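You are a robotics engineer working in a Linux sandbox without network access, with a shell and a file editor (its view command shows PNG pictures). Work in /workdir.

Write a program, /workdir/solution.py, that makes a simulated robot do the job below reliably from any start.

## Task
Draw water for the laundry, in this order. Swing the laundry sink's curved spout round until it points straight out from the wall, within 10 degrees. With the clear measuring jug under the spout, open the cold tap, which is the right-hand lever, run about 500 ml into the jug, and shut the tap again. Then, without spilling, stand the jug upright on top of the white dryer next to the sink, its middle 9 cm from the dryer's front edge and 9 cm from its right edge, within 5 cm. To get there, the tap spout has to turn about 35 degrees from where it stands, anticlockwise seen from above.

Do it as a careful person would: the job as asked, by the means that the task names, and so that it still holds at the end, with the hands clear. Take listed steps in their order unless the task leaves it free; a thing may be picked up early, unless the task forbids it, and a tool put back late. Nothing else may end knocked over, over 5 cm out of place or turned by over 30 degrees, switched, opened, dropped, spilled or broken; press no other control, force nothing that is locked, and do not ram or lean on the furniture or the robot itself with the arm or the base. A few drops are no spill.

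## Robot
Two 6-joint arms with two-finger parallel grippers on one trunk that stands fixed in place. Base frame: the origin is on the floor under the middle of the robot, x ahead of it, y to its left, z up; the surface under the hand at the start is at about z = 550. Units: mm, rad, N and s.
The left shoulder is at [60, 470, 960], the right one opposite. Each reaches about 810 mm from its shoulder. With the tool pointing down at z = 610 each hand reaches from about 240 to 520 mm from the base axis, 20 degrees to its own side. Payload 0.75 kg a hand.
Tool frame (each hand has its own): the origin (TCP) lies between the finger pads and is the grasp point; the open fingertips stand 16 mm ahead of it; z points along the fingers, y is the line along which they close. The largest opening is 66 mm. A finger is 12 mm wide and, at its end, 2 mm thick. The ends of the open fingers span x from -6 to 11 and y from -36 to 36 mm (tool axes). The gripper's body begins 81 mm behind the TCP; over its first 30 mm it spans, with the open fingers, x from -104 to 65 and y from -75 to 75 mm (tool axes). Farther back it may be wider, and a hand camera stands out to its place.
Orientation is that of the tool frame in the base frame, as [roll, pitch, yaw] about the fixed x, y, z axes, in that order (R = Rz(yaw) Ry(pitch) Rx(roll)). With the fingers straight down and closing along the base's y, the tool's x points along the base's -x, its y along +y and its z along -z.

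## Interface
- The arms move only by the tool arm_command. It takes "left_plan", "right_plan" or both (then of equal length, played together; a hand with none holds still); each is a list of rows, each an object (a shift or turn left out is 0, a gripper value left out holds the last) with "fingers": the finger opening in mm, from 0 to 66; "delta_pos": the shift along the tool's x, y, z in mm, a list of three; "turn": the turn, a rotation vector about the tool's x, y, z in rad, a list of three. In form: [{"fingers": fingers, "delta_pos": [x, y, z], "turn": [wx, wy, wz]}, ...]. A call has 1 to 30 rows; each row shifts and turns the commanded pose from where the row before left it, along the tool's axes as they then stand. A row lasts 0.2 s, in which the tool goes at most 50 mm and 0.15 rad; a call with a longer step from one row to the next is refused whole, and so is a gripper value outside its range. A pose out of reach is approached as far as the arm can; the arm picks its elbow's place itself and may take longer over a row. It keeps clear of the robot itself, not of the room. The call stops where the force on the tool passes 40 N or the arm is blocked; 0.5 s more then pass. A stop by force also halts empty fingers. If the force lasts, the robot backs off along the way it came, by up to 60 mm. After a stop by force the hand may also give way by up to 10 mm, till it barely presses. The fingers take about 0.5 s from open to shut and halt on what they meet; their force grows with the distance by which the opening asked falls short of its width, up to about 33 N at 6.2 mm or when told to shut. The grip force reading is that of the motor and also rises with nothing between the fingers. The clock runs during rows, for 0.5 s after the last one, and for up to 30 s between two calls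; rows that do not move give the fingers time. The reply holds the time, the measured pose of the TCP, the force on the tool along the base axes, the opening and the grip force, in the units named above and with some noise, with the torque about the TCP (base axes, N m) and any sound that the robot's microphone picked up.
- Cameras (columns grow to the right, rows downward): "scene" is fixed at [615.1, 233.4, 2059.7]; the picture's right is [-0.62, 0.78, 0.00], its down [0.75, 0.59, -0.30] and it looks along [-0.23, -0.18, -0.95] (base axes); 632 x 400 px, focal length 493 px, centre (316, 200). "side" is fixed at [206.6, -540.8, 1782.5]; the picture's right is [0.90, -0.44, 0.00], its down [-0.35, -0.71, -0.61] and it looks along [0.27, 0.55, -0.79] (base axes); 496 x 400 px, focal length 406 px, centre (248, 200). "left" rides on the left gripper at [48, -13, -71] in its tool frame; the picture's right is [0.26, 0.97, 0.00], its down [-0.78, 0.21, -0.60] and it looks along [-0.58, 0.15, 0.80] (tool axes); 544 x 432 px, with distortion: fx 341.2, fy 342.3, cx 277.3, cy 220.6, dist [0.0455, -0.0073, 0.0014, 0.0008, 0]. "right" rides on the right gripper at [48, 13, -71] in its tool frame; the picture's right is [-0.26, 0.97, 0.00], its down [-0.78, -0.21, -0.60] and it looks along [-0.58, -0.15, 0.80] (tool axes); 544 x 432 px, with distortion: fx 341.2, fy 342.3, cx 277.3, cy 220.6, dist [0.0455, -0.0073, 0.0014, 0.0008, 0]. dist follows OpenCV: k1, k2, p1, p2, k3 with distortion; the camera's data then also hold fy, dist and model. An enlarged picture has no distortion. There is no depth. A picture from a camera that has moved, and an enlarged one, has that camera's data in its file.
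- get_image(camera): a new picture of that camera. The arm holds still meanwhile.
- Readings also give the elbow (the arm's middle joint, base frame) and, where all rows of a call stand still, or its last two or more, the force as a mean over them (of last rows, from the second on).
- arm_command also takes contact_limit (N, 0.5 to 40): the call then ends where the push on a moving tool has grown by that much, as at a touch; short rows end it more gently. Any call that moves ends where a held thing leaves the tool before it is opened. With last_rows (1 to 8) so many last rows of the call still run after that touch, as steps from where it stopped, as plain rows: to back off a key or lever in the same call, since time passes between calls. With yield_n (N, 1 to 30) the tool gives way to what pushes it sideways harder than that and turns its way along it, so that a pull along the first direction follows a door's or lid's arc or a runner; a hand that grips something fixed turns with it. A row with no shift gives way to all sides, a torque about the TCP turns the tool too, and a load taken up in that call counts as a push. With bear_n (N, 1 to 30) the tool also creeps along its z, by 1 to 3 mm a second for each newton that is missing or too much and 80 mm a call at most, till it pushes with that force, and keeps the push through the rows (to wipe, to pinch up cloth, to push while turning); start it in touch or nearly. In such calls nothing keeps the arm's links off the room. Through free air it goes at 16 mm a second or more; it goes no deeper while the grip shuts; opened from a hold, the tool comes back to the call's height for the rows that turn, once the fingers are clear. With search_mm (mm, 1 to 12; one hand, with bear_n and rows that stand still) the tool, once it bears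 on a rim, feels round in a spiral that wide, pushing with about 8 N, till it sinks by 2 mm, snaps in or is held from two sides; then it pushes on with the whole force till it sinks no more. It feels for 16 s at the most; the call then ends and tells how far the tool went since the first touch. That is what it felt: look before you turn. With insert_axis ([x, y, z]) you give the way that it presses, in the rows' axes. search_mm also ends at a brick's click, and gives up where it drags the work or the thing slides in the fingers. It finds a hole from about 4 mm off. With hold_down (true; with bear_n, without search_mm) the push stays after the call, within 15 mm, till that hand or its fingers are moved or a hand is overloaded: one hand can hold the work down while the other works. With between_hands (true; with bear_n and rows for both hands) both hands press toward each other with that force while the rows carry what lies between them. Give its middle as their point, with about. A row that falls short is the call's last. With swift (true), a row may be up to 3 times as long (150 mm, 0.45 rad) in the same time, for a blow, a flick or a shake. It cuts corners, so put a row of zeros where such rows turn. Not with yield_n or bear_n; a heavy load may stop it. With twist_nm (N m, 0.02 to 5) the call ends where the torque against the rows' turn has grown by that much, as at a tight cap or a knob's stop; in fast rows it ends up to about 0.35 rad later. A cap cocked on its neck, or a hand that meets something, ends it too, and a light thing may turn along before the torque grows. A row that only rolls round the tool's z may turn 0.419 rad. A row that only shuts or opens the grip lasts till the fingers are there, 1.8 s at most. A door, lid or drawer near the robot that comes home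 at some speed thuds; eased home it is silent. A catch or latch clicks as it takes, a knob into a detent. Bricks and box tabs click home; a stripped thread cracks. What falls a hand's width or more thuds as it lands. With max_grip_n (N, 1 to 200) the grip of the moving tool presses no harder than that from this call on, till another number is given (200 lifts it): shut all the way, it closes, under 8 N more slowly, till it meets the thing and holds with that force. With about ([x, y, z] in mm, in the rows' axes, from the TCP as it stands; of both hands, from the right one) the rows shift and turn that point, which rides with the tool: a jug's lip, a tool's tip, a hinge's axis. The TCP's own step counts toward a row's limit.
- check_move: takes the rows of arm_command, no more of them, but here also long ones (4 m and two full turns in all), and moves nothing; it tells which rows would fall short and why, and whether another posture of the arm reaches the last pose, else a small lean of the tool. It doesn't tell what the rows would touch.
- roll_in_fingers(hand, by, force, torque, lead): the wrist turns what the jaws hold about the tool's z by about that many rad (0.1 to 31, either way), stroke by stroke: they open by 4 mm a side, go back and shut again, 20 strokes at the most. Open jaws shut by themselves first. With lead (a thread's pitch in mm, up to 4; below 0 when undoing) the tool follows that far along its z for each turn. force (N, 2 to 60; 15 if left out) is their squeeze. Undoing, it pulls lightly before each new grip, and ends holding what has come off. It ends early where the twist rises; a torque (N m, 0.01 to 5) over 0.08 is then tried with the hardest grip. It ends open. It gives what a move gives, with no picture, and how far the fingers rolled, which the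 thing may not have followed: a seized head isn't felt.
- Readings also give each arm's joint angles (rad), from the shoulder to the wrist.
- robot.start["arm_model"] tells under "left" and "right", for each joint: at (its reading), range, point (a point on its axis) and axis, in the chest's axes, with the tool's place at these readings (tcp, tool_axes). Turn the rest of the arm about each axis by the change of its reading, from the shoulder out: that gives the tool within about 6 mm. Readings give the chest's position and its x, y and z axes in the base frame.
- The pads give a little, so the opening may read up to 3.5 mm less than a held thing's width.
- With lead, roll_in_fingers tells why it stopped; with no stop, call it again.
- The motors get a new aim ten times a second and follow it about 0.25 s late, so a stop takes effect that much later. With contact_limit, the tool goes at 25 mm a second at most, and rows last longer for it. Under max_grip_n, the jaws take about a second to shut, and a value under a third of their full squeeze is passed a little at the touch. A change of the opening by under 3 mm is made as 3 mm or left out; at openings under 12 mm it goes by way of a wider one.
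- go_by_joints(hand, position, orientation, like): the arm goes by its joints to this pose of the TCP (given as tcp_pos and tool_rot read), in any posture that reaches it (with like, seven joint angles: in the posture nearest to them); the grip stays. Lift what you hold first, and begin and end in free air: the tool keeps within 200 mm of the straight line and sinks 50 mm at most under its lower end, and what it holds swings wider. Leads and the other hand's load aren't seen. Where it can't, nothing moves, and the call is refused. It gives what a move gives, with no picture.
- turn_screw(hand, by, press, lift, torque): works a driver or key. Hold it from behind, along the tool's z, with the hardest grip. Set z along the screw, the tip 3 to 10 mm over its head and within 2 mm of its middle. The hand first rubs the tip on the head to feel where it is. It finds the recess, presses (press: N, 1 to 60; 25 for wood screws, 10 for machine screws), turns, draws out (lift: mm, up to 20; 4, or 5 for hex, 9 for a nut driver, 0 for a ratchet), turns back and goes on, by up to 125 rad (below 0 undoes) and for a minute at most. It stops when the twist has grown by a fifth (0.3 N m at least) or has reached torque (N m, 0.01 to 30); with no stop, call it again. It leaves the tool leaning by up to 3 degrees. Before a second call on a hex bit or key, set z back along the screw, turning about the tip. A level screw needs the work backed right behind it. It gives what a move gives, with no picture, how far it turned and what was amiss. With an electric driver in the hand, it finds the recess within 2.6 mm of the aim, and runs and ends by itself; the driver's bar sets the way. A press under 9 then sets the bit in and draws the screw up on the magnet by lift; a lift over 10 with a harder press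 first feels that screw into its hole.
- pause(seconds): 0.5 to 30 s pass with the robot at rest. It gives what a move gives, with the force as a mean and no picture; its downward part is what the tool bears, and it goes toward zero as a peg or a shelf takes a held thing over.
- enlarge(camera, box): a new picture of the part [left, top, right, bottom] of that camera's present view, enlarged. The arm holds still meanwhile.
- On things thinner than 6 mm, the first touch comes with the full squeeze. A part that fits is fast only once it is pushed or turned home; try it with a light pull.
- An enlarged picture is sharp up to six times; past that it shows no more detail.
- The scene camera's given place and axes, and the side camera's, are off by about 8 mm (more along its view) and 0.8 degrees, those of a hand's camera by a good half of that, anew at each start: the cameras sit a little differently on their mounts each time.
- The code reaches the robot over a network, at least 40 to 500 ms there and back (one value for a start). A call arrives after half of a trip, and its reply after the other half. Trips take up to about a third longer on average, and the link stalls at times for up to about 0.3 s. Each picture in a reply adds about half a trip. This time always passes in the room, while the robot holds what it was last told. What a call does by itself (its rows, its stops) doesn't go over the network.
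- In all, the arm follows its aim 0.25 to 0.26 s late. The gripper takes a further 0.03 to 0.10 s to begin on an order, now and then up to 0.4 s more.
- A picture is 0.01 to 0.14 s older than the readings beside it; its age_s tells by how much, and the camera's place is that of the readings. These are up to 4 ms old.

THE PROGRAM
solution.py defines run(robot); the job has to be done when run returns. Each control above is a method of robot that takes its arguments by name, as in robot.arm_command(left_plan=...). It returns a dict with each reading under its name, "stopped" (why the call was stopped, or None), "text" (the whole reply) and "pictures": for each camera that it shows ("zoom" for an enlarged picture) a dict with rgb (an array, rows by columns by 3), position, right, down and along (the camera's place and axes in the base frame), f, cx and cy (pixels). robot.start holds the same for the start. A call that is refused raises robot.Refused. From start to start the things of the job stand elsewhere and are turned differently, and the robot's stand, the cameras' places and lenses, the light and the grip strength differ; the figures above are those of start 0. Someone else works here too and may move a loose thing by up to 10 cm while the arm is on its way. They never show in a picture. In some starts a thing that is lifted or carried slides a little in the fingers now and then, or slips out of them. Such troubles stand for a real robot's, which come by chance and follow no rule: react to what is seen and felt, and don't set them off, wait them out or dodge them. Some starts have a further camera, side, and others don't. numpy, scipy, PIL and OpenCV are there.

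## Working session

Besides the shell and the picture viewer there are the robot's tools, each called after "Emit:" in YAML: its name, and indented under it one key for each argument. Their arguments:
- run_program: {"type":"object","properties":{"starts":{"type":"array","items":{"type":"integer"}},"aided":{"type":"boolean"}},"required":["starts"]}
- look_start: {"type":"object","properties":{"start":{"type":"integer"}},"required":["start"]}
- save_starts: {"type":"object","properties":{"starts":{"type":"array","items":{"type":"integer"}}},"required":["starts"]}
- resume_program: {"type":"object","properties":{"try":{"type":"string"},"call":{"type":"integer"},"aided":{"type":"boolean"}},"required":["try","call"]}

Start 0 reads:
clock: 0.0
left_tcp_pos: [300.7, 470.3, 1197.0]
left_tool_rot: [-3.142, -0.007, 3.14]
left_wrist_force: [0.5, -0.2, 0.0]
left_ft_torque: [0.03, -0.03, 0.04]
left_gripper_width: 66.1
left_finger_force: 0.1
left_joint angles: [-0.002, -0.284, 0.0, 1.4, 0.002, 2.035, -0.003]
left_elbow: [33.0, 470.1, 1265.1]
right_tcp_pos: [284.4, -306.7, 1200.5]
right_tool_rot: [-3.138, -0.005, 3.141]
right_wrist_force: [0.1, -0.5, -0.1]
right_ft_torque: [0.02, 0.02, -0.01]
right_gripper_width: 66.1
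right_finger_force: 0.1
right_joint angles: [0.628, -0.161, 0.0, 1.265, 0.002, 2.044, 0.628]
right_elbow: [68.9, -464.0, 1266.2]
chest position: [0.1, 0.0, 959.9]
chest axes: [[1.0, -0.0002, 0.0], [0.0002, 1.0, 0.0], [0.0, 0.0, 1.0]]
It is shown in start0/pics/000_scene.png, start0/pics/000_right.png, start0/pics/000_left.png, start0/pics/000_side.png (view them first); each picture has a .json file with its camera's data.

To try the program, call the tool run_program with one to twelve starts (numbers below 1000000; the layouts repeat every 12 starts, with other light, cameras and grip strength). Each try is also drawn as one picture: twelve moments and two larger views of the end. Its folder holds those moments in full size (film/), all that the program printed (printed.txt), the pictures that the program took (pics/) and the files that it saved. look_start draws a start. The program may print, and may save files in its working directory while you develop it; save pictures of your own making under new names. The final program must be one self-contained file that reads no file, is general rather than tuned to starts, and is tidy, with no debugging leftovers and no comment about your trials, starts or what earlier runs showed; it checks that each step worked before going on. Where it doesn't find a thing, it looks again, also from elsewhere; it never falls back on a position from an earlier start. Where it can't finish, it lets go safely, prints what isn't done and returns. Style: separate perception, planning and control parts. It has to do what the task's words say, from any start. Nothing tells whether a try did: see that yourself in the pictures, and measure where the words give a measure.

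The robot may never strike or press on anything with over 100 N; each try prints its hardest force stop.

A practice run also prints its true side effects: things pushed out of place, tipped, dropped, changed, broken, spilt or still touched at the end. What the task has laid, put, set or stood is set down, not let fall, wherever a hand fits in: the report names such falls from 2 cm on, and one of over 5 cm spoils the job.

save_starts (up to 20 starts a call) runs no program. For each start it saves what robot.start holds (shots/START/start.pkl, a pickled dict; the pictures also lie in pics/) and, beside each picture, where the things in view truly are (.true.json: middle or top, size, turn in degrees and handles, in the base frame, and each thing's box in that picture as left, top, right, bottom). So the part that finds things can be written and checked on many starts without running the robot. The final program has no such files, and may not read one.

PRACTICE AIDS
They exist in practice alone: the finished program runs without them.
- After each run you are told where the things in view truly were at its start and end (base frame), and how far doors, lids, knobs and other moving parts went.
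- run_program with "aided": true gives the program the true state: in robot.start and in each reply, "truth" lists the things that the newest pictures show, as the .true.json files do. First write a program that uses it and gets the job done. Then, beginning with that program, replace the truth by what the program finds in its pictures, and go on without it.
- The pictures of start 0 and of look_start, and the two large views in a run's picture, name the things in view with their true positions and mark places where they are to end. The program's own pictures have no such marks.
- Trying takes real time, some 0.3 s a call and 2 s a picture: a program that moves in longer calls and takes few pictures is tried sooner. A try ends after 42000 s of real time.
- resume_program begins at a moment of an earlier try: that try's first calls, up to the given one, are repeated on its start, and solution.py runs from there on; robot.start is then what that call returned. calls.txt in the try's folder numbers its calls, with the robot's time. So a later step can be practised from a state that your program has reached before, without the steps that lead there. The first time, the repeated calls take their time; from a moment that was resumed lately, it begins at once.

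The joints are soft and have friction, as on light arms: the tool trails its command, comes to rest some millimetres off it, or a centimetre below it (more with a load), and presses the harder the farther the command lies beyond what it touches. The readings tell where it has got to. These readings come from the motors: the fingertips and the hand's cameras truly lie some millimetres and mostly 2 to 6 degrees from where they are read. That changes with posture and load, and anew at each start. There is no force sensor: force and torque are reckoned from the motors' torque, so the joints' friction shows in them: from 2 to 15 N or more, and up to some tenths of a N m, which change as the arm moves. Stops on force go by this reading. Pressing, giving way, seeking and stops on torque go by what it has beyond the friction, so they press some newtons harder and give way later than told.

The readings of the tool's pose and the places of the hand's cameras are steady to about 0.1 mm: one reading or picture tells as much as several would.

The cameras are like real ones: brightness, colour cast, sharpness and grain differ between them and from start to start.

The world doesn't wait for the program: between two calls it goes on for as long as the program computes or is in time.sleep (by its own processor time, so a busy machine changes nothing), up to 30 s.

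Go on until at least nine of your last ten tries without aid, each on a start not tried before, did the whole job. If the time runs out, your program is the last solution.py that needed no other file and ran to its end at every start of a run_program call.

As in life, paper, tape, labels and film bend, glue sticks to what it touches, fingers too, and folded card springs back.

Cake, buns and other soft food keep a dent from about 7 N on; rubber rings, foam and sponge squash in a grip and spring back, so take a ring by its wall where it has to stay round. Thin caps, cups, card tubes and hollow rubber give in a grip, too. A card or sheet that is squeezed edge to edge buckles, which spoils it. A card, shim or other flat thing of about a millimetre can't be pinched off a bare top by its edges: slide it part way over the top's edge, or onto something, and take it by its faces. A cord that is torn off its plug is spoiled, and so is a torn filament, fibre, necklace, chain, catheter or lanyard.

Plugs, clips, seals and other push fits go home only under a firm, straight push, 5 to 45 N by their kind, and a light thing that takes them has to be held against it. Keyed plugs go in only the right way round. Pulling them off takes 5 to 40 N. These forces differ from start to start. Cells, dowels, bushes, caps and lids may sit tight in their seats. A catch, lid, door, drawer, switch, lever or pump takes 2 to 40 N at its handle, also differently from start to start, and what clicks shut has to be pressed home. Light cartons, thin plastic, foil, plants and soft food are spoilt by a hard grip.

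```bash
cd /workdir; ls -laR . | head -50; cat start0/pics/*.json; nproc; free -g; python3 -V
```

```text
.:
total 16
drwxr-xr-x  4 agent agent 4096 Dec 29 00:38 .
drwxr-xr-x 22 root  root  4096 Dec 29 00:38 ..
drwxr-xr-x  2 agent agent 4096 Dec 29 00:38 pics
drwxr-xr-x  3 agent agent 4096 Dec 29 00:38 start0

./pics:
total 8
drwxr-xr-x 2 agent agent 4096 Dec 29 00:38 .
drwxr-xr-x 4 agent agent 4096 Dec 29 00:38 ..

./start0:
total 12
drwxr-xr-x 3 agent agent 4096 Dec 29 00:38 .
drwxr-xr-x 4 agent agent 4096 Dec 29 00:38 ..
drwxr-xr-x 2 agent agent 4096 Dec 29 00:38 pics

./start0/pics:
total 1256
drwxr-xr-x 2 agent agent   4096 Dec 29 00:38 .
drwxr-xr-x 3 agent agent   4096 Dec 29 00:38 ..
-rw-r--r-- 1 agent agent    274 Jan  1  1970 000_left.json
-rw-r--r-- 1 agent agent 290082 Jan  1  1970 000_left.png
-rw-r--r-- 1 agent agent    275 Jan  1  1970 000_right.json
-rw-r--r-- 1 agent agent 268566 Jan  1  1970 000_right.png
-rw-r--r-- 1 agent agent    196 Jan  1  1970 000_scene.json
-rw-r--r-- 1 agent agent 421347 Jan  1  1970 000_scene.png
-rw-r--r-- 1 agent agent    197 Jan  1  1970 000_side.json
-rw-r--r-- 1 agent agent 278054 Jan  1  1970 000_side.png
{"position": [253.8, 457.8, 1268.8], "right": [-0.2544, 0.9671, 0.0015], "down": [0.7801, 0.2043, 0.5913], "along": [0.5715, 0.1515, -0.8065], "f": 341.2, "cx": 277.3, "cy": 220.6, "fy": 342.3, "dist": [0.0455, -0.0073, 0.0014, 0.0008, 0], "model": "radial", "age_s": 0.036}{"position": [237.4, -294.1, 1272.4], "right": [0.2566, 0.9666, -0.0044], "down": [0.779, -0.2041, 0.5929], "along": [0.5722, -0.1556, -0.8053], "f": 341.2, "cx": 277.3, "cy": 220.6, "fy": 342.3, "dist": [0.0455, -0.0073, 0.0014, 0.0008, 0], "model": "radial", "age_s": 0.03}{"position": [615.1, 233.4, 2059.7], "right": [-0.6204, 0.7842, 0.0], "down": [0.7489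, 0.5925, -0.2969], "along": [-0.2329, -0.1842, -0.9549], "f": 493.0, "cx": 316.0, "cy": 200.0, "age_s": 0.048}{"position": [206.6, -540.8, 1782.5], "right": [0.8964, -0.4433, 0.0], "down": [-0.3519, -0.7115, -0.6083], "along": [0.2697, 0.5452, -0.7937], "f": 406.4, "cx": 248.0, "cy": 200.0, "age_s": 0.048}2
               total        used        free      shared  buff/cache   available
Mem:               3           0           3           0           0           3
Swap:              0           0           0
Python 3.13.15
```

View /workdir/start0/pics/000_scene.png

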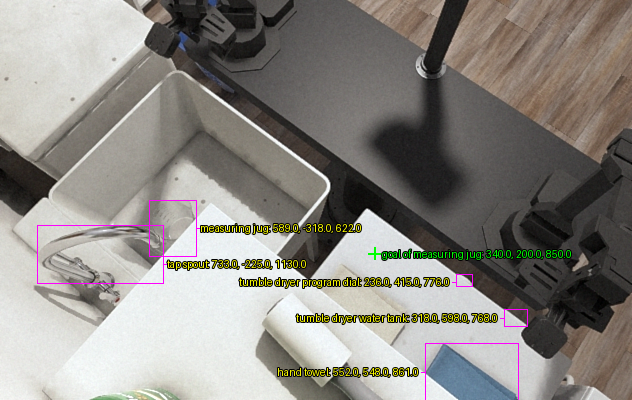

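View /workdir/start0/pics/000_right.png

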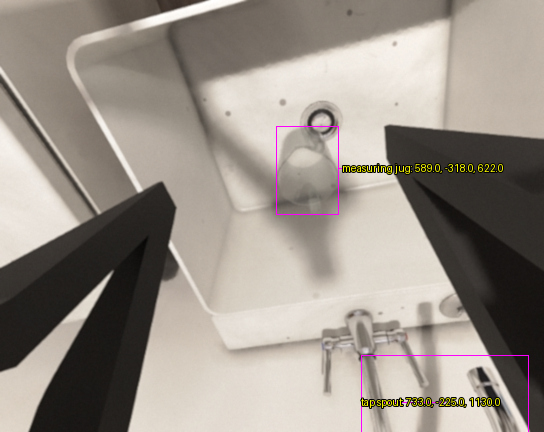

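View /workdir/start0/pics/000_left.png

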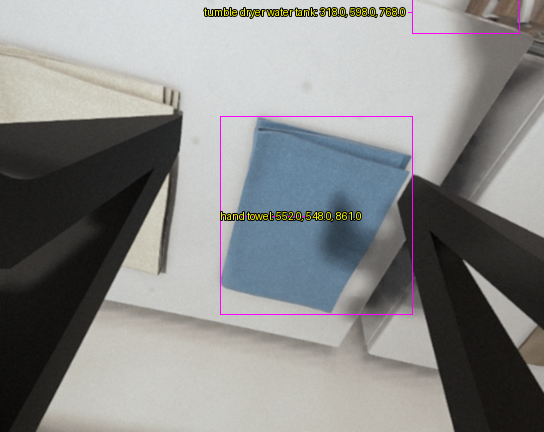

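View /workdir/start0/pics/000_side.png

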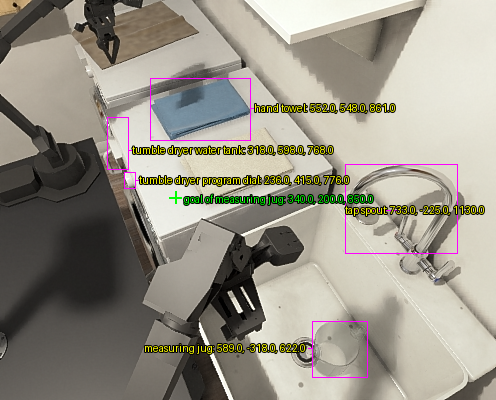

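Emit:
save_starts:
  starts: [0,1,2,3,4,5,6,7,8,9,10,11,12,13,14,15,16,17,18,19]

```text
shots/0: start.pkl, pics/000_scene.true.json, pics/000_right.true.json, pics/000_left.true.json, pics/000_side.true.json
shots/1: start.pkl, pics/000_scene.true.json, pics/000_right.true.json, pics/000_left.true.json, pics/000_side.true.json
shots/2: start.pkl, pics/000_scene.true.json, pics/000_right.true.json, pics/000_left.true.json, pics/000_side.true.json
shots/3: start.pkl, pics/000_scene.true.json, pics/000_right.true.json, pics/000_left.true.json, pics/000_side.true.json
shots/4: start.pkl, pics/000_scene.true.json, pics/000_right.true.json, pics/000_left.true.json, pics/000_side.true.json
shots/5: start.pkl, pics/000_scene.true.json, pics/000_right.true.json, pics/000_left.true.json, pics/000_side.true.json
shots/6: start.pkl, pics/000_scene.true.json, pics/000_right.true.json, pics/000_left.true.json, pics/000_side.true.json
shots/7: start.pkl, pics/000_scene.true.json, pics/000_right.true.json, pics/000_left.true.json, pics/000_side.true.json
shots/8: start.pkl, pics/000_scene.true.json, pics/000_right.true.json, pics/000_left.true.json, pics/000_side.true.json
shots/9: start.pkl, pics/000_scene.true.json, pics/000_right.true.json, pics/000_left.true.json, pics/000_side.true.json
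shots/10: start.pkl, pics/000_scene.true.json, pics/000_right.true.json, pics/000_left.true.json, pics/000_side.true.json
shots/11: start.pkl, pics/000_scene.true.json, pics/000_right.true.json, pics/000_left.true.json, pics/000_side.true.json
shots/12: start.pkl, pics/000_scene.true.json, pics/000_right.true.json, pics/000_left.true.json, pics/000_side.true.json
shots/13: start.pkl, pics/000_scene.true.json, pics/000_right.true.json, pics/000_left.true.json, pics/000_side.true.json
shots/14: start.pkl, pics/000_scene.true.json, pics/000_right.true.json, pics/000_left.true.json, pics/000_side.true.json
shots/15: start.pkl, pics/000_scene.true.json, pics/000_right.true.json, pics/000_left.true.json, pics/000_side.true.json
shots/16: start.pkl, pics/000_scene.true.json, pics/000_right.true.json, pics/000_left.true.json, pics/000_side.true.json
shots/17: start.pkl, pics/000_scene.true.json, pics/000_right.true.json, pics/000_left.true.json, pics/000_side.true.json
shots/18: start.pkl, pics/000_scene.true.json, pics/000_right.true.json, pics/000_left.true.json, pics/000_side.true.json
shots/19: start.pkl, pics/000_scene.true.json, pics/000_right.true.json, pics/000_left.true.json, pics/000_side.true.json
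```

```bash
cd /workdir; ls shots/0 shots/0/pics; for f in shots/0/pics/*.true.json; do echo $f; cat $f; echo; done; python3 -c "
import pickle
s=pickle.load(open('shots/0/start.pkl','rb'))
for k,v in s.items():
    if k=='pictures':
        for c,p in v.items(): print(c,{a:(b if a!='rgb' else b.shape) for a,b in p.items()})
    else: print(k,':',v)
"
```

```text
shots/0:
pics
start.pkl

shots/0/pics:
000_left.json
000_left.png
000_left.true.json
000_right.json
000_right.png
000_right.true.json
000_scene.json
000_scene.png
000_scene.true.json
000_side.json
000_side.png
000_side.true.json
shots/0/pics/000_left.true.json
{"time_s": 0.0, "things": [{"name": "tap spout", "centre": [733.0, -225.0, 1130.0], "handles": [[641.0, -161.0, 1093.0]], "moves": "turns", "axis": [0.0, 0.0, 1.0], "pivot": [797.0, -270.0, 950.0], "now": -35.0, "shut_open": [0.0, 60.0]}, {"name": "measuring jug", "centre": [589.0, -318.0, 622.0], "size": [173.0, 120.0, 145.0], "yaw": 2.0, "tilt": 0, "foot_top_z": [550.0, 695.0], "handles": [[669.0, -315.0, 630.0]]}, {"name": "tumble dryer top", "top": [535.0, 410.0, 850.0], "size": [580.0, 550.0], "yaw": -90.0}, {"name": "hand towel", "centre": [552.0, 548.0, 861.0], "corners": [[696.0, 450.0, 860.0], [704.0, 647.0, 864.0], [401.0, 650.0, 853.0], [405.0, 449.0, 853.0]], "top_z": 883.0, "own_corners": [[401.0, 650.0, 853.0], [399.0, 643.0, 859.0], [397.0, 635.0, 864.0], [415.0, 649.0, 870.0]], "lies_open": 0.26, "box": [220, 116, 412, 314]}, {"name": "tumble dryer program dial", "centre": [236.0, 415.0, 776.0], "handles": [[234.0, 415.0, 776.0]], "moves": "turns", "axis": [1.0, 0.0, 0.0], "pivot": [246.0, 415.0, 776.0], "now": 0.0, "shut_open": [0.0, 315.0]}, {"name": "tumble dryer water tank", "centre": [318.0, 598.0, 768.0], "handles": [[222.0, 600.0,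 751.0]], "moves": "slides", "axis": [-1.0, 0.0, 0.0], "now": 0.0, "shut_open": [0.0, 200.0], "box": [412, -5, 519, 33]}]}
shots/0/pics/000_right.true.json
{"time_s": 0.0, "things": [{"name": "tap spout", "centre": [733.0, -225.0, 1130.0], "handles": [[641.0, -161.0, 1093.0]], "moves": "turns", "axis": [0.0, 0.0, 1.0], "pivot": [797.0, -270.0, 950.0], "now": -35.0, "shut_open": [0.0, 60.0], "box": [361, 355, 528, 448]}, {"name": "measuring jug", "centre": [589.0, -318.0, 622.0], "size": [173.0, 120.0, 145.0], "yaw": 2.0, "tilt": 0, "foot_top_z": [550.0, 695.0], "handles": [[669.0, -315.0, 630.0]], "box": [276, 126, 338, 214]}, {"name": "tumble dryer top", "top": [535.0, 410.0, 850.0], "size": [580.0, 550.0], "yaw": -90.0}, {"name": "hand towel", "centre": [552.0, 548.0, 861.0], "corners": [[696.0, 450.0, 860.0], [704.0, 647.0, 864.0], [401.0, 650.0, 853.0], [405.0, 449.0, 853.0]], "top_z": 883.0, "own_corners": [[401.0, 650.0, 853.0], [399.0, 643.0, 859.0], [397.0, 635.0, 864.0], [415.0, 649.0, 870.0]], "lies_open": 0.26}, {"name": "tumble dryer program dial", "centre": [236.0, 415.0, 776.0], "handles": [[234.0, 415.0, 776.0]], "moves": "turns", "axis": [1.0, 0.0, 0.0], "pivot": [246.0, 415.0, 776.0], "now": 0.0, "shut_open": [0.0, 315.0]}, {"name": "tumble dryer water tank", "centre": [318.0, 598.0, 768.0], "handles": [[222.0, 600.0, 751.0]], "moves": "slides", "axis": [-1.0, 0.0, 0.0], "now": 0.0, "shut_open": [0.0, 200.0]}]}
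shots/0/pics/000_scene.true.json
{"time_s": 0.0, "things": [{"name": "tap spout", "centre": [733.0, -225.0, 1130.0], "handles": [[641.0, -161.0, 1093.0]], "moves": "turns", "axis": [0.0, 0.0, 1.0], "pivot": [797.0, -270.0, 950.0], "now": -35.0, "shut_open": [0.0, 60.0], "box": [37, 225, 163, 283]}, {"name": "measuring jug", "centre": [589.0, -318.0, 622.0], "size": [173.0, 120.0, 145.0], "yaw": 2.0, "tilt": 0, "foot_top_z": [550.0, 695.0], "handles": [[669.0, -315.0, 630.0]], "box": [149, 200, 196, 256]}, {"name": "tumble dryer top", "top": [535.0, 410.0, 850.0], "size": [580.0, 550.0], "yaw": -90.0}, {"name": "hand towel", "centre": [552.0, 548.0, 861.0], "corners": [[696.0, 450.0, 860.0], [704.0, 647.0, 864.0], [401.0, 650.0, 853.0], [405.0, 449.0, 853.0]], "top_z": 883.0, "own_corners": [[401.0, 650.0, 853.0], [399.0, 643.0, 859.0], [397.0, 635.0, 864.0], [415.0, 649.0, 870.0]], "lies_open": 0.26, "box": [425, 343, 518, 400]}, {"name": "tumble dryer program dial", "centre": [236.0, 415.0, 776.0], "handles": [[234.0, 415.0, 776.0]], "moves": "turns", "axis": [1.0, 0.0, 0.0], "pivot": [246.0, 415.0, 776.0], "now": 0.0, "shut_open": [0.0, 315.0], "box": [456, 274, 472, 286]}, {"name": "tumble dryer water tank", "centre": [318.0, 598.0, 768.0], "handles": [[222.0, 600.0, 751.0]], "moves": "slides", "axis": [-1.0, 0.0, 0.0], "now": 0.0, "shut_open": [0.0, 200.0], "box": [504, 309, 527, 326]}]}
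shots/0/pics/000_side.true.json
{"time_s": 0.0, "things": [{"name": "tap spout", "centre": [733.0, -225.0, 1130.0], "handles": [[641.0, -161.0, 1093.0]], "moves": "turns", "axis": [0.0, 0.0, 1.0], "pivot": [797.0, -270.0, 950.0], "now": -35.0, "shut_open": [0.0, 60.0], "box": [345, 164, 457, 253]}, {"name": "measuring jug", "centre": [589.0, -318.0, 622.0], "size": [173.0, 120.0, 145.0], "yaw": 2.0, "tilt": 0, "foot_top_z": [550.0, 695.0], "handles": [[669.0, -315.0, 630.0]], "box": [312, 321, 367, 377]}, {"name": "tumble dryer top", "top": [535.0, 410.0, 850.0], "size": [580.0, 550.0], "yaw": -90.0}, {"name": "hand towel", "centre": [552.0, 548.0, 861.0], "corners": [[696.0, 450.0, 860.0], [704.0, 647.0, 864.0], [401.0, 650.0, 853.0], [405.0, 449.0, 853.0]], "top_z": 883.0, "own_corners": [[401.0, 650.0, 853.0], [399.0, 643.0, 859.0], [397.0, 635.0, 864.0], [415.0, 649.0, 870.0]], "lies_open": 0.26, "box": [150, 78, 250, 140]}, {"name": "tumble dryer program dial", "centre": [236.0, 415.0, 776.0], "handles": [[234.0, 415.0, 776.0]], "moves": "turns", "axis": [1.0, 0.0, 0.0], "pivot": [246.0, 415.0, 776.0], "now": 0.0, "shut_open": [0.0, 315.0], "box": [124, 172, 135, 188]}, {"name": "tumble dryer water tank", "centre": [318.0, 598.0, 768.0], "handles": [[222.0, 600.0, 751.0]], "moves": "slides", "axis": [-1.0, 0.0, 0.0], "now": 0.0, "shut_open": [0.0, 200.0], "box": [107, 117, 128, 169]}]}
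stopped : None
text : clock: 0.0
left_tcp_pos: [300.7, 470.3, 1197.0]
left_tool_rot: [-3.142, -0.007, 3.14]
left_wrist_force: [0.5, -0.2, 0.0]
left_ft_torque: [0.03, -0.03, 0.04]
left_gripper_width: 66.1
left_finger_force: 0.1
left_joint angles: [-0.002, -0.284, 0.0, 1.4, 0.002, 2.035, -0.003]
left_elbow: [33.0, 470.1, 1265.1]
right_tcp_pos: [284.4, -306.7, 1200.5]
right_tool_rot: [-3.138, -0.005, 3.141]
right_wrist_force: [0.1, -0.5, -0.1]
right_ft_torque: [0.02, 0.02, -0.01]
right_gripper_width: 66.1
right_finger_force: 0.1
right_joint angles: [0.628, -0.161, 0.0, 1.265, 0.002, 2.044, 0.628]
right_elbow: [68.9, -464.0, 1266.2]
chest position: [0.1, 0.0, 959.9]
chest axes: [[1.0, -0.0002, 0.0], [0.0002, 1.0, 0.0], [0.0, 0.0, 1.0]]
clock : 0.0
left_tcp_pos : [300.7, 470.3, 1197.0]
left_tool_rot : [-3.142, -0.007, 3.14]
left_wrist_force : [0.5, -0.2, 0.0]
left_ft_torque : [0.03, -0.03, 0.04]
left_gripper_width : 66.1
left_finger_force : 0.1
left_joint angles : [-0.002, -0.284, 0.0, 1.4, 0.002, 2.035, -0.003]
left_elbow : [33.0, 470.1, 1265.1]
right_tcp_pos : [284.4, -306.7, 1200.5]
right_tool_rot : [-3.138, -0.005, 3.141]
right_wrist_force : [0.1, -0.5, -0.1]
right_ft_torque : [0.02, 0.02, -0.01]
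right_gripper_width : 66.1
right_finger_force : 0.1
right_joint angles : [0.628, -0.161, 0.0, 1.265, 0.002, 2.044, 0.628]
right_elbow : [68.9, -464.0, 1266.2]
chest position : [0.1, 0.0, 959.9]
chest axes : [[1.0, -0.0002, 0.0], [0.0002, 1.0, 0.0], [0.0, 0.0, 1.0]]
scene {'position': array([ 615.1,  233.4, 2059.7]), 'right': array([-0.6204,  0.7842,  0.    ]), 'down': array([ 0.7489,  0.5925, -0.2969]), 'along': array([-0.2329, -0.1842, -0.9549]), 'f': 493.0, 'cx': 316.0, 'cy': 200.0, 'age_s': 0.048, 'rgb': (400, 632, 3)}
right {'position': array([ 237.4, -294.1, 1272.4]), 'right': array([ 0.2566,  0.9666, -0.0044]), 'down': array([ 0.779 , -0.2041,  0.5929]), 'along': array([ 0.5722, -0.1556, -0.8053]), 'f': 341.2, 'cx': 277.3, 'cy': 220.6, 'fy': 342.3, 'dist': array([ 0.0455, -0.0073,  0.0014,  0.0008,  0.    ]), 'model': 'radial', 'age_s': 0.03, 'rgb': (432, 544, 3)}
left {'position': array([ 253.8,  457.8, 1268.8]), 'right': array([-0.2544,  0.9671,  0.0015]), 'down': array([0.7801, 0.2043, 0.5913]), 'along': array([ 0.5715,  0.1515, -0.8065]), 'f': 341.2, 'cx': 277.3, 'cy': 220.6, 'fy': 342.3, 'dist': array([ 0.0455, -0.0073,  0.0014,  0.0008,  0.    ]), 'model': 'radial', 'age_s': 0.036, 'rgb': (432, 544, 3)}
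side {'position': array([ 206.6, -540.8, 1782.5]), 'right': array([ 0.8964, -0.4433,  0.    ]), 'down': array([-0.3519, -0.7115, -0.6083]), 'along': array([ 0.2697,  0.5452, -0.7937]), 'f': 406.4, 'cx': 248.0, 'cy': 200.0, 'age_s': 0.048, 'rgb': (400, 496, 3)}
arm_model : {'left': {'at': [-0.00209, -0.28519, 0.0, 1.40028, 0.00087, 2.03436, -0.00401], 'range': [[-3.05433, 3.05433], [-1.81514, 1.22173], [0.0, 0.0], [0.03491, 3.10669], [-3.05433, 3.05433], [-1.8326, 2.19911], [-3.05433, 3.05433]], 'point': [[60.0, 470.0, -48.0], [60.0, 470.0, 0.0], [60.0, 470.0, 0.0], [32.7, 469.9, 304.6], [212.3, 470.3, 392.6], [302.1, 470.5, 436.7], [301.3, 470.4, 331.9]], 'axis': [[0.0, 0.0, -1.0], [-0.0022, 1.0, 0.0], [0.0, 0.0, 0.0], [-0.0022, 1.0, 0.0], [-0.898, -0.002, -0.4401], [-0.0018, 1.0, -0.0008], [0.0078, 0.0008, 1.0]], 'slides': [False, False, False, False, False, False, False], 'tcp': [300.6, 470.4, 236.9], 'tool_axes': [[-1.0, 0.0015, 0.007], [0.0014, 1.0, -0.0008], [-0.007, -0.0008, -1.0]]}, 'right': {'at': [0.62762, -0.16005, 0.0, 1.26554, 0.00157, 2.04343, 0.62779], 'range': [[-3.05433, 3.05433], [-1.81514, 1.22173], [0.0, 0.0], [0.03491, 3.10669], [-3.05433, 3.05433], [-1.8326, 2.19911], [-3.05433, 3.05433]], 'point': [[60.0, -470.0, -48.1], [60.0, -470.0, 0.0], [60.0, -470.0, 0.0], [68.9, -463.6, 305.7], [213.5, -358.6, 395.4], [285.9, -306.1, 440.3], [285.2, -306.4, 335.5]], 'axis': [[0.0, 0.0, 1.0], [-0.5873, 0.8094, 0.0], [0.0, 0.0, 0.0], [-0.5873, 0.8094, 0.0], [0.7233, 0.5248, 0.4488], [-0.5879, 0.809, 0.0014], [-0.0068, -0.0032, -1.0]], 'slides': [False, False, False, False, False, False, False], 'tcp': [284.6, -306.7, 240.5], 'tool_axes': [[-1.0, 0.0002, 0.006], [0.0002, 1.0, -0.0032], [-0.006, -0.0032, -1.0]]}}
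```

```bash
cd /workdir; mkdir -p dev; cat > dev/summ.py <<'E'
import json,pickle,sys,glob,os
for s in sorted(int(os.path.basename(p)) for p in glob.glob('shots/*')):
    t=json.load(open(f'shots/{s}/pics/000_scene.true.json'))['things']
    st=pickle.load(open(f'shots/{s}/start.pkl','rb'))
    print('==',s,list(st['pictures']), st['left_tcp_pos'],st['right_tcp_pos'],st['chest position'])
    for c in ('scene','side'):
        if c in st['pictures']:
            p=st['pictures'][c]; print('   ',c,p['position'],p['along'],p['f'],p['rgb'].shape)
    for x in t:
        n=x['name']
        if n=='tap spout': print('   spout',x['pivot'],x['handles'],x['now'],x['shut_open'],x['axis'])
        elif n=='measuring jug': print('   jug',x['centre'],x['size'],x['yaw'],x['handles'],x['foot_top_z'])
        elif n=='tumble dryer top': print('   dryer',x['top'],x['size'],x['yaw'])
        elif n=='hand towel': print('   towel',x['corners'])
        elif 'dryer' in n: pass
        else: print('   ',x)
E
python3 dev/summ.py
cat > dev/mont.py <<'E'
import sys
from PIL import Image,ImageDraw
def mont(files,out,cols=3,scale=1.0,labels=None):
    ims=[Image.open(f).convert('RGB') if isinstance(f,str) else Image.fromarray(f) for f in files]
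    ims=[i.resize((int(i.width*scale),int(i.height*scale)),Image.LANCZOS) for i in ims]
    w=max(i.width for i in ims);h=max(i.height for i in ims)
    rows=(len(ims)+cols-1)//cols
    M=Image.new('RGB',(w*cols,h*rows))
    for k,i in enumerate(ims):
        M.paste(i,((k%cols)*w,(k//cols)*h))
        l=labels[k] if labels else (files[k] if isinstance(files[k],str) else str(k))
        ImageDraw.Draw(M).text(((k%cols)*w+3,(k//cols)*h+3),str(l)[-45:],fill=(255,0,0))
    M.save(out)
if __name__=='__main__':
    mont(sys.argv[4:],sys.argv[1],int(sys.argv[2]),float(sys.argv[3]))
E
python3 dev/mont.py dev/m_scene.png 3 1 $(for i in $(seq 0 11); do echo shots/$i/pics/000_scene.png; done)
python3 dev/mont.py dev/m_right.png 3 1 $(for i in $(seq 0 11); do echo shots/$i/pics/000_right.png; done)
python3 dev/mont.py dev/m_left.png 3 1 $(for i in $(seq 0 11); do echo shots/$i/pics/000_left.png; done)
python3 dev/mont.py dev/m_side.png 3 1 $(for i in $(seq 0 11); do echo shots/$i/pics/000_side.png; done)
```

```text
== 0 ['scene', 'right', 'left', 'side'] [300.7, 470.3, 1197.0] [284.4, -306.7, 1200.5] [0.1, 0.0, 959.9]
    scene [ 615.1  233.4 2059.7] [-0.2329 -0.1842 -0.9549] 493.0 (400, 632, 3)
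    side [ 206.6 -540.8 1782.5] [ 0.2697  0.5452 -0.7937] 406.4 (400, 496, 3)
   spout [797.0, -270.0, 950.0] [[641.0, -161.0, 1093.0]] -35.0 [0.0, 60.0] [0.0, 0.0, 1.0]
   jug [589.0, -318.0, 622.0] [173.0, 120.0, 145.0] 2.0 [[669.0, -315.0, 630.0]] [550.0, 695.0]
   dryer [535.0, 410.0, 850.0] [580.0, 550.0] -90.0
   towel [[696.0, 450.0, 860.0], [704.0, 647.0, 864.0], [401.0, 650.0, 853.0], [405.0, 449.0, 853.0]]
== 1 ['scene', 'right', 'left', 'side'] [300.8, 470.0, 1196.2] [293.2, -198.9, 1199.6] [0.1, 0.1, 960.0]
    scene [  14.2   83.1 2334.1] [ 0.2944  0.0772 -0.9526] 549.5 (400, 632, 3)
    side [ 158.5 -693.8 2032.2] [ 0.2394  0.5637 -0.7905] 549.5 (400, 496, 3)
   spout [797.0, -220.0, 950.0] [[641.0, -111.0, 1093.0]] -35.0 [0.0, 60.0] [0.0, 0.0, 1.0]
   jug [596.0, -230.0, 622.0] [173.0, 120.0, 145.0] 1.0 [[676.0, -228.0, 630.0]] [550.0, 695.0]
   dryer [535.0, 460.0, 850.0] [580.0, 550.0] -90.0
   towel [[696.0, 500.0, 860.0], [704.0, 697.0, 864.0], [401.0, 700.0, 853.0], [405.0, 499.0, 853.0]]
    {'name': 'lint roller', 'centre': [614.0, 320.0, 1446.0], 'size': [217.0, 51.0, 51.0], 'yaw': -96.0, 'tilt': 0, 'foot_top_z': [1420.0, 1471.0], 'handles': [[620.0, 376.0, 1446.0]], 'box': [229, 0, 341, 44]}
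== 2 ['scene', 'right', 'left', 'side'] [300.5, 469.7, 1195.6] [286.6, -207.9, 1199.8] [-0.1, 0.1, 960.1]
    scene [ 142.2   13.6 2014.4] [ 0.2761  0.0954 -0.9564] 506.2 (400, 632, 3)
    side [ 223.7 -748.1 1527.7] [ 0.2834  0.7415 -0.6082] 389.5 (400, 496, 3)
   spout [797.0, -270.0, 950.0] [[641.0, -161.0, 1093.0]] -35.0 [0.0, 60.0] [0.0, 0.0, 1.0]
   jug [595.0, -309.0, 622.0] [173.0, 120.0, 145.0] 180.0 [[515.0, -309.0, 630.0]] [550.0, 695.0]
   dryer [535.0, 410.0, 850.0] [580.0, 550.0] -90.0
   towel [[696.0, 450.0, 860.0], [703.0, 647.0, 864.0], [401.0, 650.0, 853.0], [404.0, 449.0, 853.0]]
== 3 ['scene', 'right', 'left', 'side'] [301.2, 470.2, 1197.2] [283.3, -213.3, 1199.9] [-0.0, 0.1, 959.8]
    scene [ 367.   263.1 2043.9] [-0.0033 -0.0989 -0.9951] 307.4 (400, 632, 3)
    side [ 173.4 -668.8 2040.6] [ 0.233   0.5572 -0.7971] 549.5 (400, 496, 3)
   spout [797.0, -220.0, 950.0] [[641.0, -111.0, 1093.0]] -35.0 [0.0, 60.0] [0.0, 0.0, 1.0]
   jug [573.0, -189.0, 622.0] [173.0, 120.0, 145.0] 89.0 [[575.0, -109.0, 630.0]] [550.0, 695.0]
   dryer [535.0, 460.0, 850.0] [580.0, 550.0] -90.0
    {'name': 'lint roller', 'centre': [614.0, 320.0, 1446.0], 'size': [217.0, 51.0, 51.0], 'yaw': -96.0, 'tilt': 0, 'foot_top_z': [1420.0, 1471.0], 'handles': [[620.0, 376.0, 1446.0]], 'box': [173, 202, 207, 322]}
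   towel [[696.0, 500.0, 860.0], [703.0, 697.0, 864.0], [401.0, 700.0, 853.0], [404.0, 499.0, 853.0]]
== 4 ['scene', 'right', 'left', 'side'] [301.1, 469.8, 1197.5] [286.0, -209.4, 1200.4] [0.2, -0.0, 960.0]
    scene [ 178.7  -17.9 2013.7] [ 0.252   0.1121 -0.9612] 499.3 (400, 632, 3)
    side [-118.6 -785.5 1889.9] [ 0.4246  0.5716 -0.7022] 540.4 (400, 496, 3)
   spout [797.0, -270.0, 950.0] [[641.0, -161.0, 1093.0]] -35.0 [0.0, 60.0] [0.0, 0.0, 1.0]
   jug [571.0, -308.0, 622.0] [173.0, 120.0, 145.0] 177.0 [[491.0, -305.0, 630.0]] [550.0, 695.0]
   dryer [535.0, 410.0, 850.0] [580.0, 550.0] -90.0
   towel [[696.0, 450.0, 860.0], [704.0, 647.0, 864.0], [401.0, 650.0, 853.0], [405.0, 449.0, 853.0]]
== 5 ['scene', 'right', 'left', 'side'] [300.7, 470.3, 1197.5] [288.6, -206.4, 1199.7] [-0.0, -0.1, 959.8]
    scene [ 261.6 -142.2 2006. ] [ 0.2039  0.1878 -0.9608] 521.3 (400, 632, 3)
    side [    4.3 -1028.8  2301. ] [ 0.27    0.5922 -0.7592] 549.5 (400, 496, 3)
   spout [797.0, -270.0, 950.0] [[641.0, -161.0, 1093.0]] -35.0 [0.0, 60.0] [0.0, 0.0, 1.0]
   jug [595.0, -304.0, 622.0] [173.0, 120.0, 145.0] 180.0 [[515.0, -304.0, 630.0]] [550.0, 695.0]
   dryer [535.0, 410.0, 850.0] [580.0, 550.0] -90.0
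   towel [[696.0, 450.0, 860.0], [704.0, 647.0, 864.0], [401.0, 650.0, 853.0], [405.0, 449.0, 853.0]]
== 6 ['scene', 'right', 'left', 'side'] [300.7, 470.3, 1196.3] [280.4, -216.3, 1199.7] [0.1, 0.1, 960.0]
    scene [ 334.6 -116.3 2008. ] [ 0.1222  0.1415 -0.9824] 528.4 (400, 632, 3)
    side [  24.6 -646.9 2061.9] [ 0.3162  0.4682 -0.8251] 541.1 (400, 496, 3)
   spout [797.0, -270.0, 950.0] [[641.0, -161.0, 1093.0]] -35.0 [0.0, 60.0] [0.0, 0.0, 1.0]
   jug [593.0, -264.0, 622.0] [173.0, 120.0, 145.0] 91.0 [[592.0, -184.0, 630.0]] [550.0, 695.0]
   dryer [535.0, 410.0, 850.0] [580.0, 550.0] -90.0
   towel [[696.0, 450.0, 860.0], [703.0, 647.0, 864.0], [401.0, 650.0, 853.0], [404.0, 449.0, 853.0]]
== 7 ['scene', 'right', 'left', 'side'] [300.7, 469.6, 1197.6] [270.2, -230.5, 1199.6] [0.3, -0.1, 960.1]
    scene [ 689.6   32.4 2034.3] [-0.1934  0.0413 -0.9803] 369.8 (400, 632, 3)
    side [   4.  -310.2 1850.6] [ 0.4232  0.3296 -0.8439] 402.1 (400, 496, 3)
   spout [797.0, -270.0, 950.0] [[641.0, -161.0, 1093.0]] -35.0 [0.0, 60.0] [0.0, 0.0, 1.0]
   jug [576.0, -316.0, 622.0] [173.0, 120.0, 145.0] 179.0 [[496.0, -315.0, 630.0]] [550.0, 695.0]
   dryer [535.0, 410.0, 850.0] [580.0, 550.0] -90.0
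   towel [[696.0, 450.0, 860.0], [703.0, 647.0, 864.0], [401.0, 650.0, 853.0], [404.0, 449.0, 853.0]]
== 8 ['scene', 'right', 'left', 'side'] [301.4, 470.3, 1197.0] [301.5, -289.7, 1200.3] [-0.1, 0.1, 959.9]
    scene [ 111.   -72.  1960.6] [ 0.3021  0.1495 -0.9415] 495.3 (400, 632, 3)
    side [-135.5 -726.6 1912.5] [ 0.4469  0.5454 -0.7091] 535.7 (400, 496, 3)
   spout [797.0, -270.0, 950.0] [[641.0, -161.0, 1093.0]] -35.0 [0.0, 60.0] [0.0, 0.0, 1.0]
   jug [615.0, -270.0, 622.0] [173.0, 120.0, 145.0] 180.0 [[535.0, -270.0, 630.0]] [550.0, 695.0]
   dryer [535.0, 410.0, 850.0] [580.0, 550.0] -90.0
   towel [[696.0, 450.0, 860.0], [704.0, 647.0, 864.0], [401.0, 650.0, 853.0], [405.0, 449.0, 853.0]]
== 9 ['scene', 'right', 'left', 'side'] [301.4, 470.1, 1196.6] [278.8, -311.9, 1200.6] [0.1, 0.0, 960.0]
    scene [ 556.8  236.6 2035. ] [-0.1194 -0.245  -0.9621] 427.0 (400, 632, 3)
    side [ -309.8 -1051.   2125.7] [ 0.4512  0.5831 -0.6755] 549.5 (400, 496, 3)
   spout [797.0, -320.0, 950.0] [[641.0, -211.0, 1093.0]] -35.0 [0.0, 60.0] [0.0, 0.0, 1.0]
   jug [533.0, -298.0, 622.0] [173.0, 120.0, 145.0] -3.0 [[613.0, -302.0, 630.0]] [550.0, 695.0]
   dryer [535.0, 360.0, 850.0] [580.0, 550.0] -90.0
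   towel [[696.0, 400.0, 860.0], [704.0, 597.0, 864.0], [401.0, 600.0, 853.0], [405.0, 399.0, 853.0]]
== 10 ['scene', 'right', 'left', 'side'] [300.6, 470.1, 1158.1] [267.0, -322.9, 1200.5] [-0.1, 0.1, 960.0]
    scene [ 228.2 -246.5 1985.4] [ 0.2045  0.2012 -0.958 ] 526.8 (400, 632, 3)
    side [  -1.9 -902.2 1899. ] [ 0.3432  0.6125 -0.7121] 549.5 (400, 496, 3)
   spout [797.0, -320.0, 950.0] [[641.0, -211.0, 1093.0]] -35.0 [0.0, 60.0] [0.0, 0.0, 1.0]
   jug [593.0, -353.0, 622.0] [173.0, 120.0, 145.0] -90.0 [[592.0, -433.0, 630.0]] [550.0, 695.0]
   dryer [535.0, 360.0, 850.0] [580.0, 550.0] -90.0
   towel [[696.0, 400.0, 860.0], [704.0, 597.0, 864.0], [401.0, 600.0, 853.0], [405.0, 399.0, 853.0]]
== 11 ['scene', 'right', 'left', 'side'] [300.7, 470.3, 1196.7] [274.4, -224.4, 1200.2] [0.1, 0.0, 960.1]
    scene [ 333.6 -236.8 1984.3] [ 0.138   0.2849 -0.9486] 523.1 (400, 632, 3)
    side [-174.5 -637.1 1993.7] [ 0.4575  0.4708 -0.7543] 544.2 (400, 496, 3)
   spout [797.0, -270.0, 950.0] [[641.0, -161.0, 1093.0]] -35.0 [0.0, 60.0] [0.0, 0.0, 1.0]
   jug [595.0, -305.0, 622.0] [173.0, 120.0, 145.0] 180.0 [[515.0, -305.0, 630.0]] [550.0, 695.0]
   dryer [535.0, 410.0, 850.0] [580.0, 550.0] -90.0
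   towel [[696.0, 450.0, 860.0], [703.0, 647.0, 864.0], [401.0, 650.0, 853.0], [404.0, 449.0, 853.0]]
== 12 ['scene', 'right', 'left', 'side'] [300.5, 470.3, 1196.2] [280.7, -216.5, 1200.1] [-0.0, 0.1, 959.9]
    scene [ 284.3 -158.2 2013.1] [ 0.1832  0.1942 -0.9637] 536.5 (400, 632, 3)
    side [ 1.5000e+00 -6.1260e+02  1.6074e+03] [ 0.4598  0.6062 -0.6489] 390.2 (400, 496, 3)
   spout [797.0, -270.0, 950.0] [[641.0, -161.0, 1093.0]] -35.0 [0.0, 60.0] [0.0, 0.0, 1.0]
   jug [589.0, -317.0, 622.0] [173.0, 120.0, 145.0] 2.0 [[669.0, -315.0, 630.0]] [550.0, 695.0]
   dryer [535.0, 410.0, 850.0] [580.0, 550.0] -90.0
   towel [[696.0, 450.0, 860.0], [703.0, 647.0, 864.0], [401.0, 650.0, 853.0], [404.0, 449.0, 853.0]]
== 13 ['scene', 'right', 'left', 'side'] [301.0, 470.2, 1197.3] [265.6, -234.5, 1200.5] [-0.1, -0.0, 959.9]
    scene [ 193.2  -88.1 1980.1] [ 0.2231  0.1493 -0.9633] 475.3 (400, 632, 3)
    side [-243.1 -869.5 2268. ] [ 0.3985  0.5165 -0.7579] 549.5 (400, 496, 3)
   spout [797.0, -220.0, 950.0] [[641.0, -111.0, 1093.0]] -35.0 [0.0, 60.0] [0.0, 0.0, 1.0]
   jug [596.0, -230.0, 622.0] [173.0, 120.0, 145.0] 1.0 [[676.0, -228.0, 630.0]] [550.0, 695.0]
   dryer [535.0, 460.0, 850.0] [580.0, 550.0] -90.0
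    {'name': 'lint roller', 'centre': [614.0, 320.0, 1446.0], 'size': [217.0, 51.0, 51.0], 'yaw': -96.0, 'tilt': 0, 'foot_top_z': [1420.0, 1471.0], 'handles': [[620.0, 376.0, 1446.0]]}
   towel [[696.0, 500.0, 860.0], [704.0, 697.0, 864.0], [401.0, 700.0, 853.0], [405.0, 499.0, 853.0]]
== 14 ['scene', 'right', 'left', 'side'] [300.5, 469.8, 1196.4] [304.5, -286.8, 1200.4] [0.2, -0.0, 960.1]
    scene [ 664.6  245.7 2047.5] [-0.2807 -0.1858 -0.9416] 486.1 (400, 632, 3)
    side [ 270.9 -688.6 2125.5] [ 0.1552  0.5279 -0.835 ] 528.7 (400, 496, 3)
   spout [797.0, -270.0, 950.0] [[641.0, -161.0, 1093.0]] -35.0 [0.0, 60.0] [0.0, 0.0, 1.0]
   jug [595.0, -309.0, 622.0] [173.0, 120.0, 145.0] 180.0 [[515.0, -309.0, 630.0]] [550.0, 695.0]
   dryer [535.0, 410.0, 850.0] [580.0, 550.0] -90.0
   towel [[696.0, 450.0, 860.0], [704.0, 647.0, 864.0], [401.0, 650.0, 853.0], [405.0, 449.0, 853.0]]
== 15 ['scene', 'right', 'left', 'side'] [300.5, 470.3, 1157.8] [249.6, -148.5, 1199.5] [-0.1, -0.1, 959.9]
    scene [ 223.2  -65.7 1980.5] [ 0.2346  0.131  -0.9632] 549.5 (400, 632, 3)
    side [ 348.9 -681.1 1526.6] [ 0.2469  0.7434 -0.6216] 397.1 (400, 496, 3)
   spout [797.0, -220.0, 950.0] [[641.0, -111.0, 1093.0]] -35.0 [0.0, 60.0] [0.0, 0.0, 1.0]
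   jug [573.0, -189.0, 622.0] [173.0, 120.0, 145.0] 89.0 [[575.0, -109.0, 630.0]] [550.0, 695.0]
   dryer [535.0, 460.0, 850.0] [580.0, 550.0] -90.0
   towel [[696.0, 500.0, 860.0], [703.0, 697.0, 864.0], [401.0, 700.0, 853.0], [404.0, 499.0, 853.0]]
   towel [[696.0, 200.0, 860.0], [703.0, 397.0, 864.0], [401.0, 400.0, 853.0], [404.0, 199.0, 853.0]]
== 16 ['scene', 'right', 'left', 'side'] [300.9, 469.9, 1197.4] [276.1, -221.8, 1200.4] [0.1, 0.0, 960.0]
    scene [ 540.1  199.8 2061.1] [-0.1192 -0.1085 -0.9869] 535.7 (400, 632, 3)
    side [ 535.9 -499.5 1834.1] [-0.0556  0.5175 -0.8539] 332.5 (400, 496, 3)
   spout [797.0, -270.0, 950.0] [[641.0, -161.0, 1093.0]] -35.0 [0.0, 60.0] [0.0, 0.0, 1.0]
   jug [571.0, -308.0, 622.0] [173.0, 120.0, 145.0] 177.0 [[491.0, -305.0, 630.0]] [550.0, 695.0]
   dryer [535.0, 410.0, 850.0] [580.0, 550.0] -90.0
   towel [[696.0, 450.0, 860.0], [703.0, 647.0, 864.0], [401.0, 650.0, 853.0], [404.0, 449.0, 853.0]]
== 17 ['scene', 'right', 'left', 'side'] [300.5, 470.3, 1197.8] [296.8, -295.1, 1200.2] [0.0, 0.0, 960.0]
    scene [ 148.   389.2 2001.3] [ 0.2146 -0.2758 -0.937 ] 289.7 (400, 632, 3)
    side [  386.4 -1020.4  1786.7] [ 0.0799  0.7374 -0.6707] 549.5 (400, 496, 3)
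   spout [797.0, -270.0, 950.0] [[641.0, -161.0, 1093.0]] -35.0 [0.0, 60.0] [0.0, 0.0, 1.0]
   jug [595.0, -304.0, 622.0] [173.0, 120.0, 145.0] 180.0 [[515.0, -304.0, 630.0]] [550.0, 695.0]
   dryer [535.0, 410.0, 850.0] [580.0, 550.0] -90.0
   towel [[696.0, 450.0, 860.0], [704.0, 647.0, 864.0], [401.0, 650.0, 853.0], [405.0, 449.0, 853.0]]
== 18 ['scene', 'right', 'left', 'side'] [300.9, 470.2, 1196.7] [309.5, -281.3, 1200.1] [0.1, 0.0, 960.2]
    scene [ 295.   -83.2 2011.4] [ 0.1577  0.101  -0.9823] 456.5 (400, 632, 3)
    side [ 216.4 -703.  2076.7] [ 0.2003  0.5467 -0.813 ] 545.4 (400, 496, 3)
   spout [797.0, -270.0, 950.0] [[641.0, -161.0, 1093.0]] -35.0 [0.0, 60.0] [0.0, 0.0, 1.0]
   jug [593.0, -265.0, 622.0] [173.0, 120.0, 145.0] 91.0 [[591.0, -184.0, 630.0]] [550.0, 695.0]
   dryer [535.0, 410.0, 850.0] [580.0, 550.0] -90.0
   towel [[696.0, 450.0, 860.0], [704.0, 647.0, 864.0], [401.0, 650.0, 853.0], [405.0, 449.0, 853.0]]
== 19 ['scene', 'right', 'left', 'side'] [300.7, 469.7, 1197.4] [270.0, -230.1, 1199.4] [0.2, 0.2, 960.0]
    scene [ 207.5 -260.4 2332.4] [ 0.1831  0.2101 -0.9604] 549.5 (400, 632, 3)
    side [ 299.7 -731.  1581. ] [ 0.2779  0.6993 -0.6586] 390.8 (400, 496, 3)
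   spout [797.0, -270.0, 950.0] [[641.0, -161.0, 1093.0]] -35.0 [0.0, 60.0] [0.0, 0.0, 1.0]
   jug [576.0, -316.0, 622.0] [173.0, 120.0, 145.0] 179.0 [[496.0, -315.0, 630.0]] [550.0, 695.0]
   dryer [535.0, 410.0, 850.0] [580.0, 550.0] -90.0
   towel [[696.0, 450.0, 860.0], [703.0, 647.0, 864.0], [401.0, 650.0, 853.0], [404.0, 449.0, 853.0]]
```

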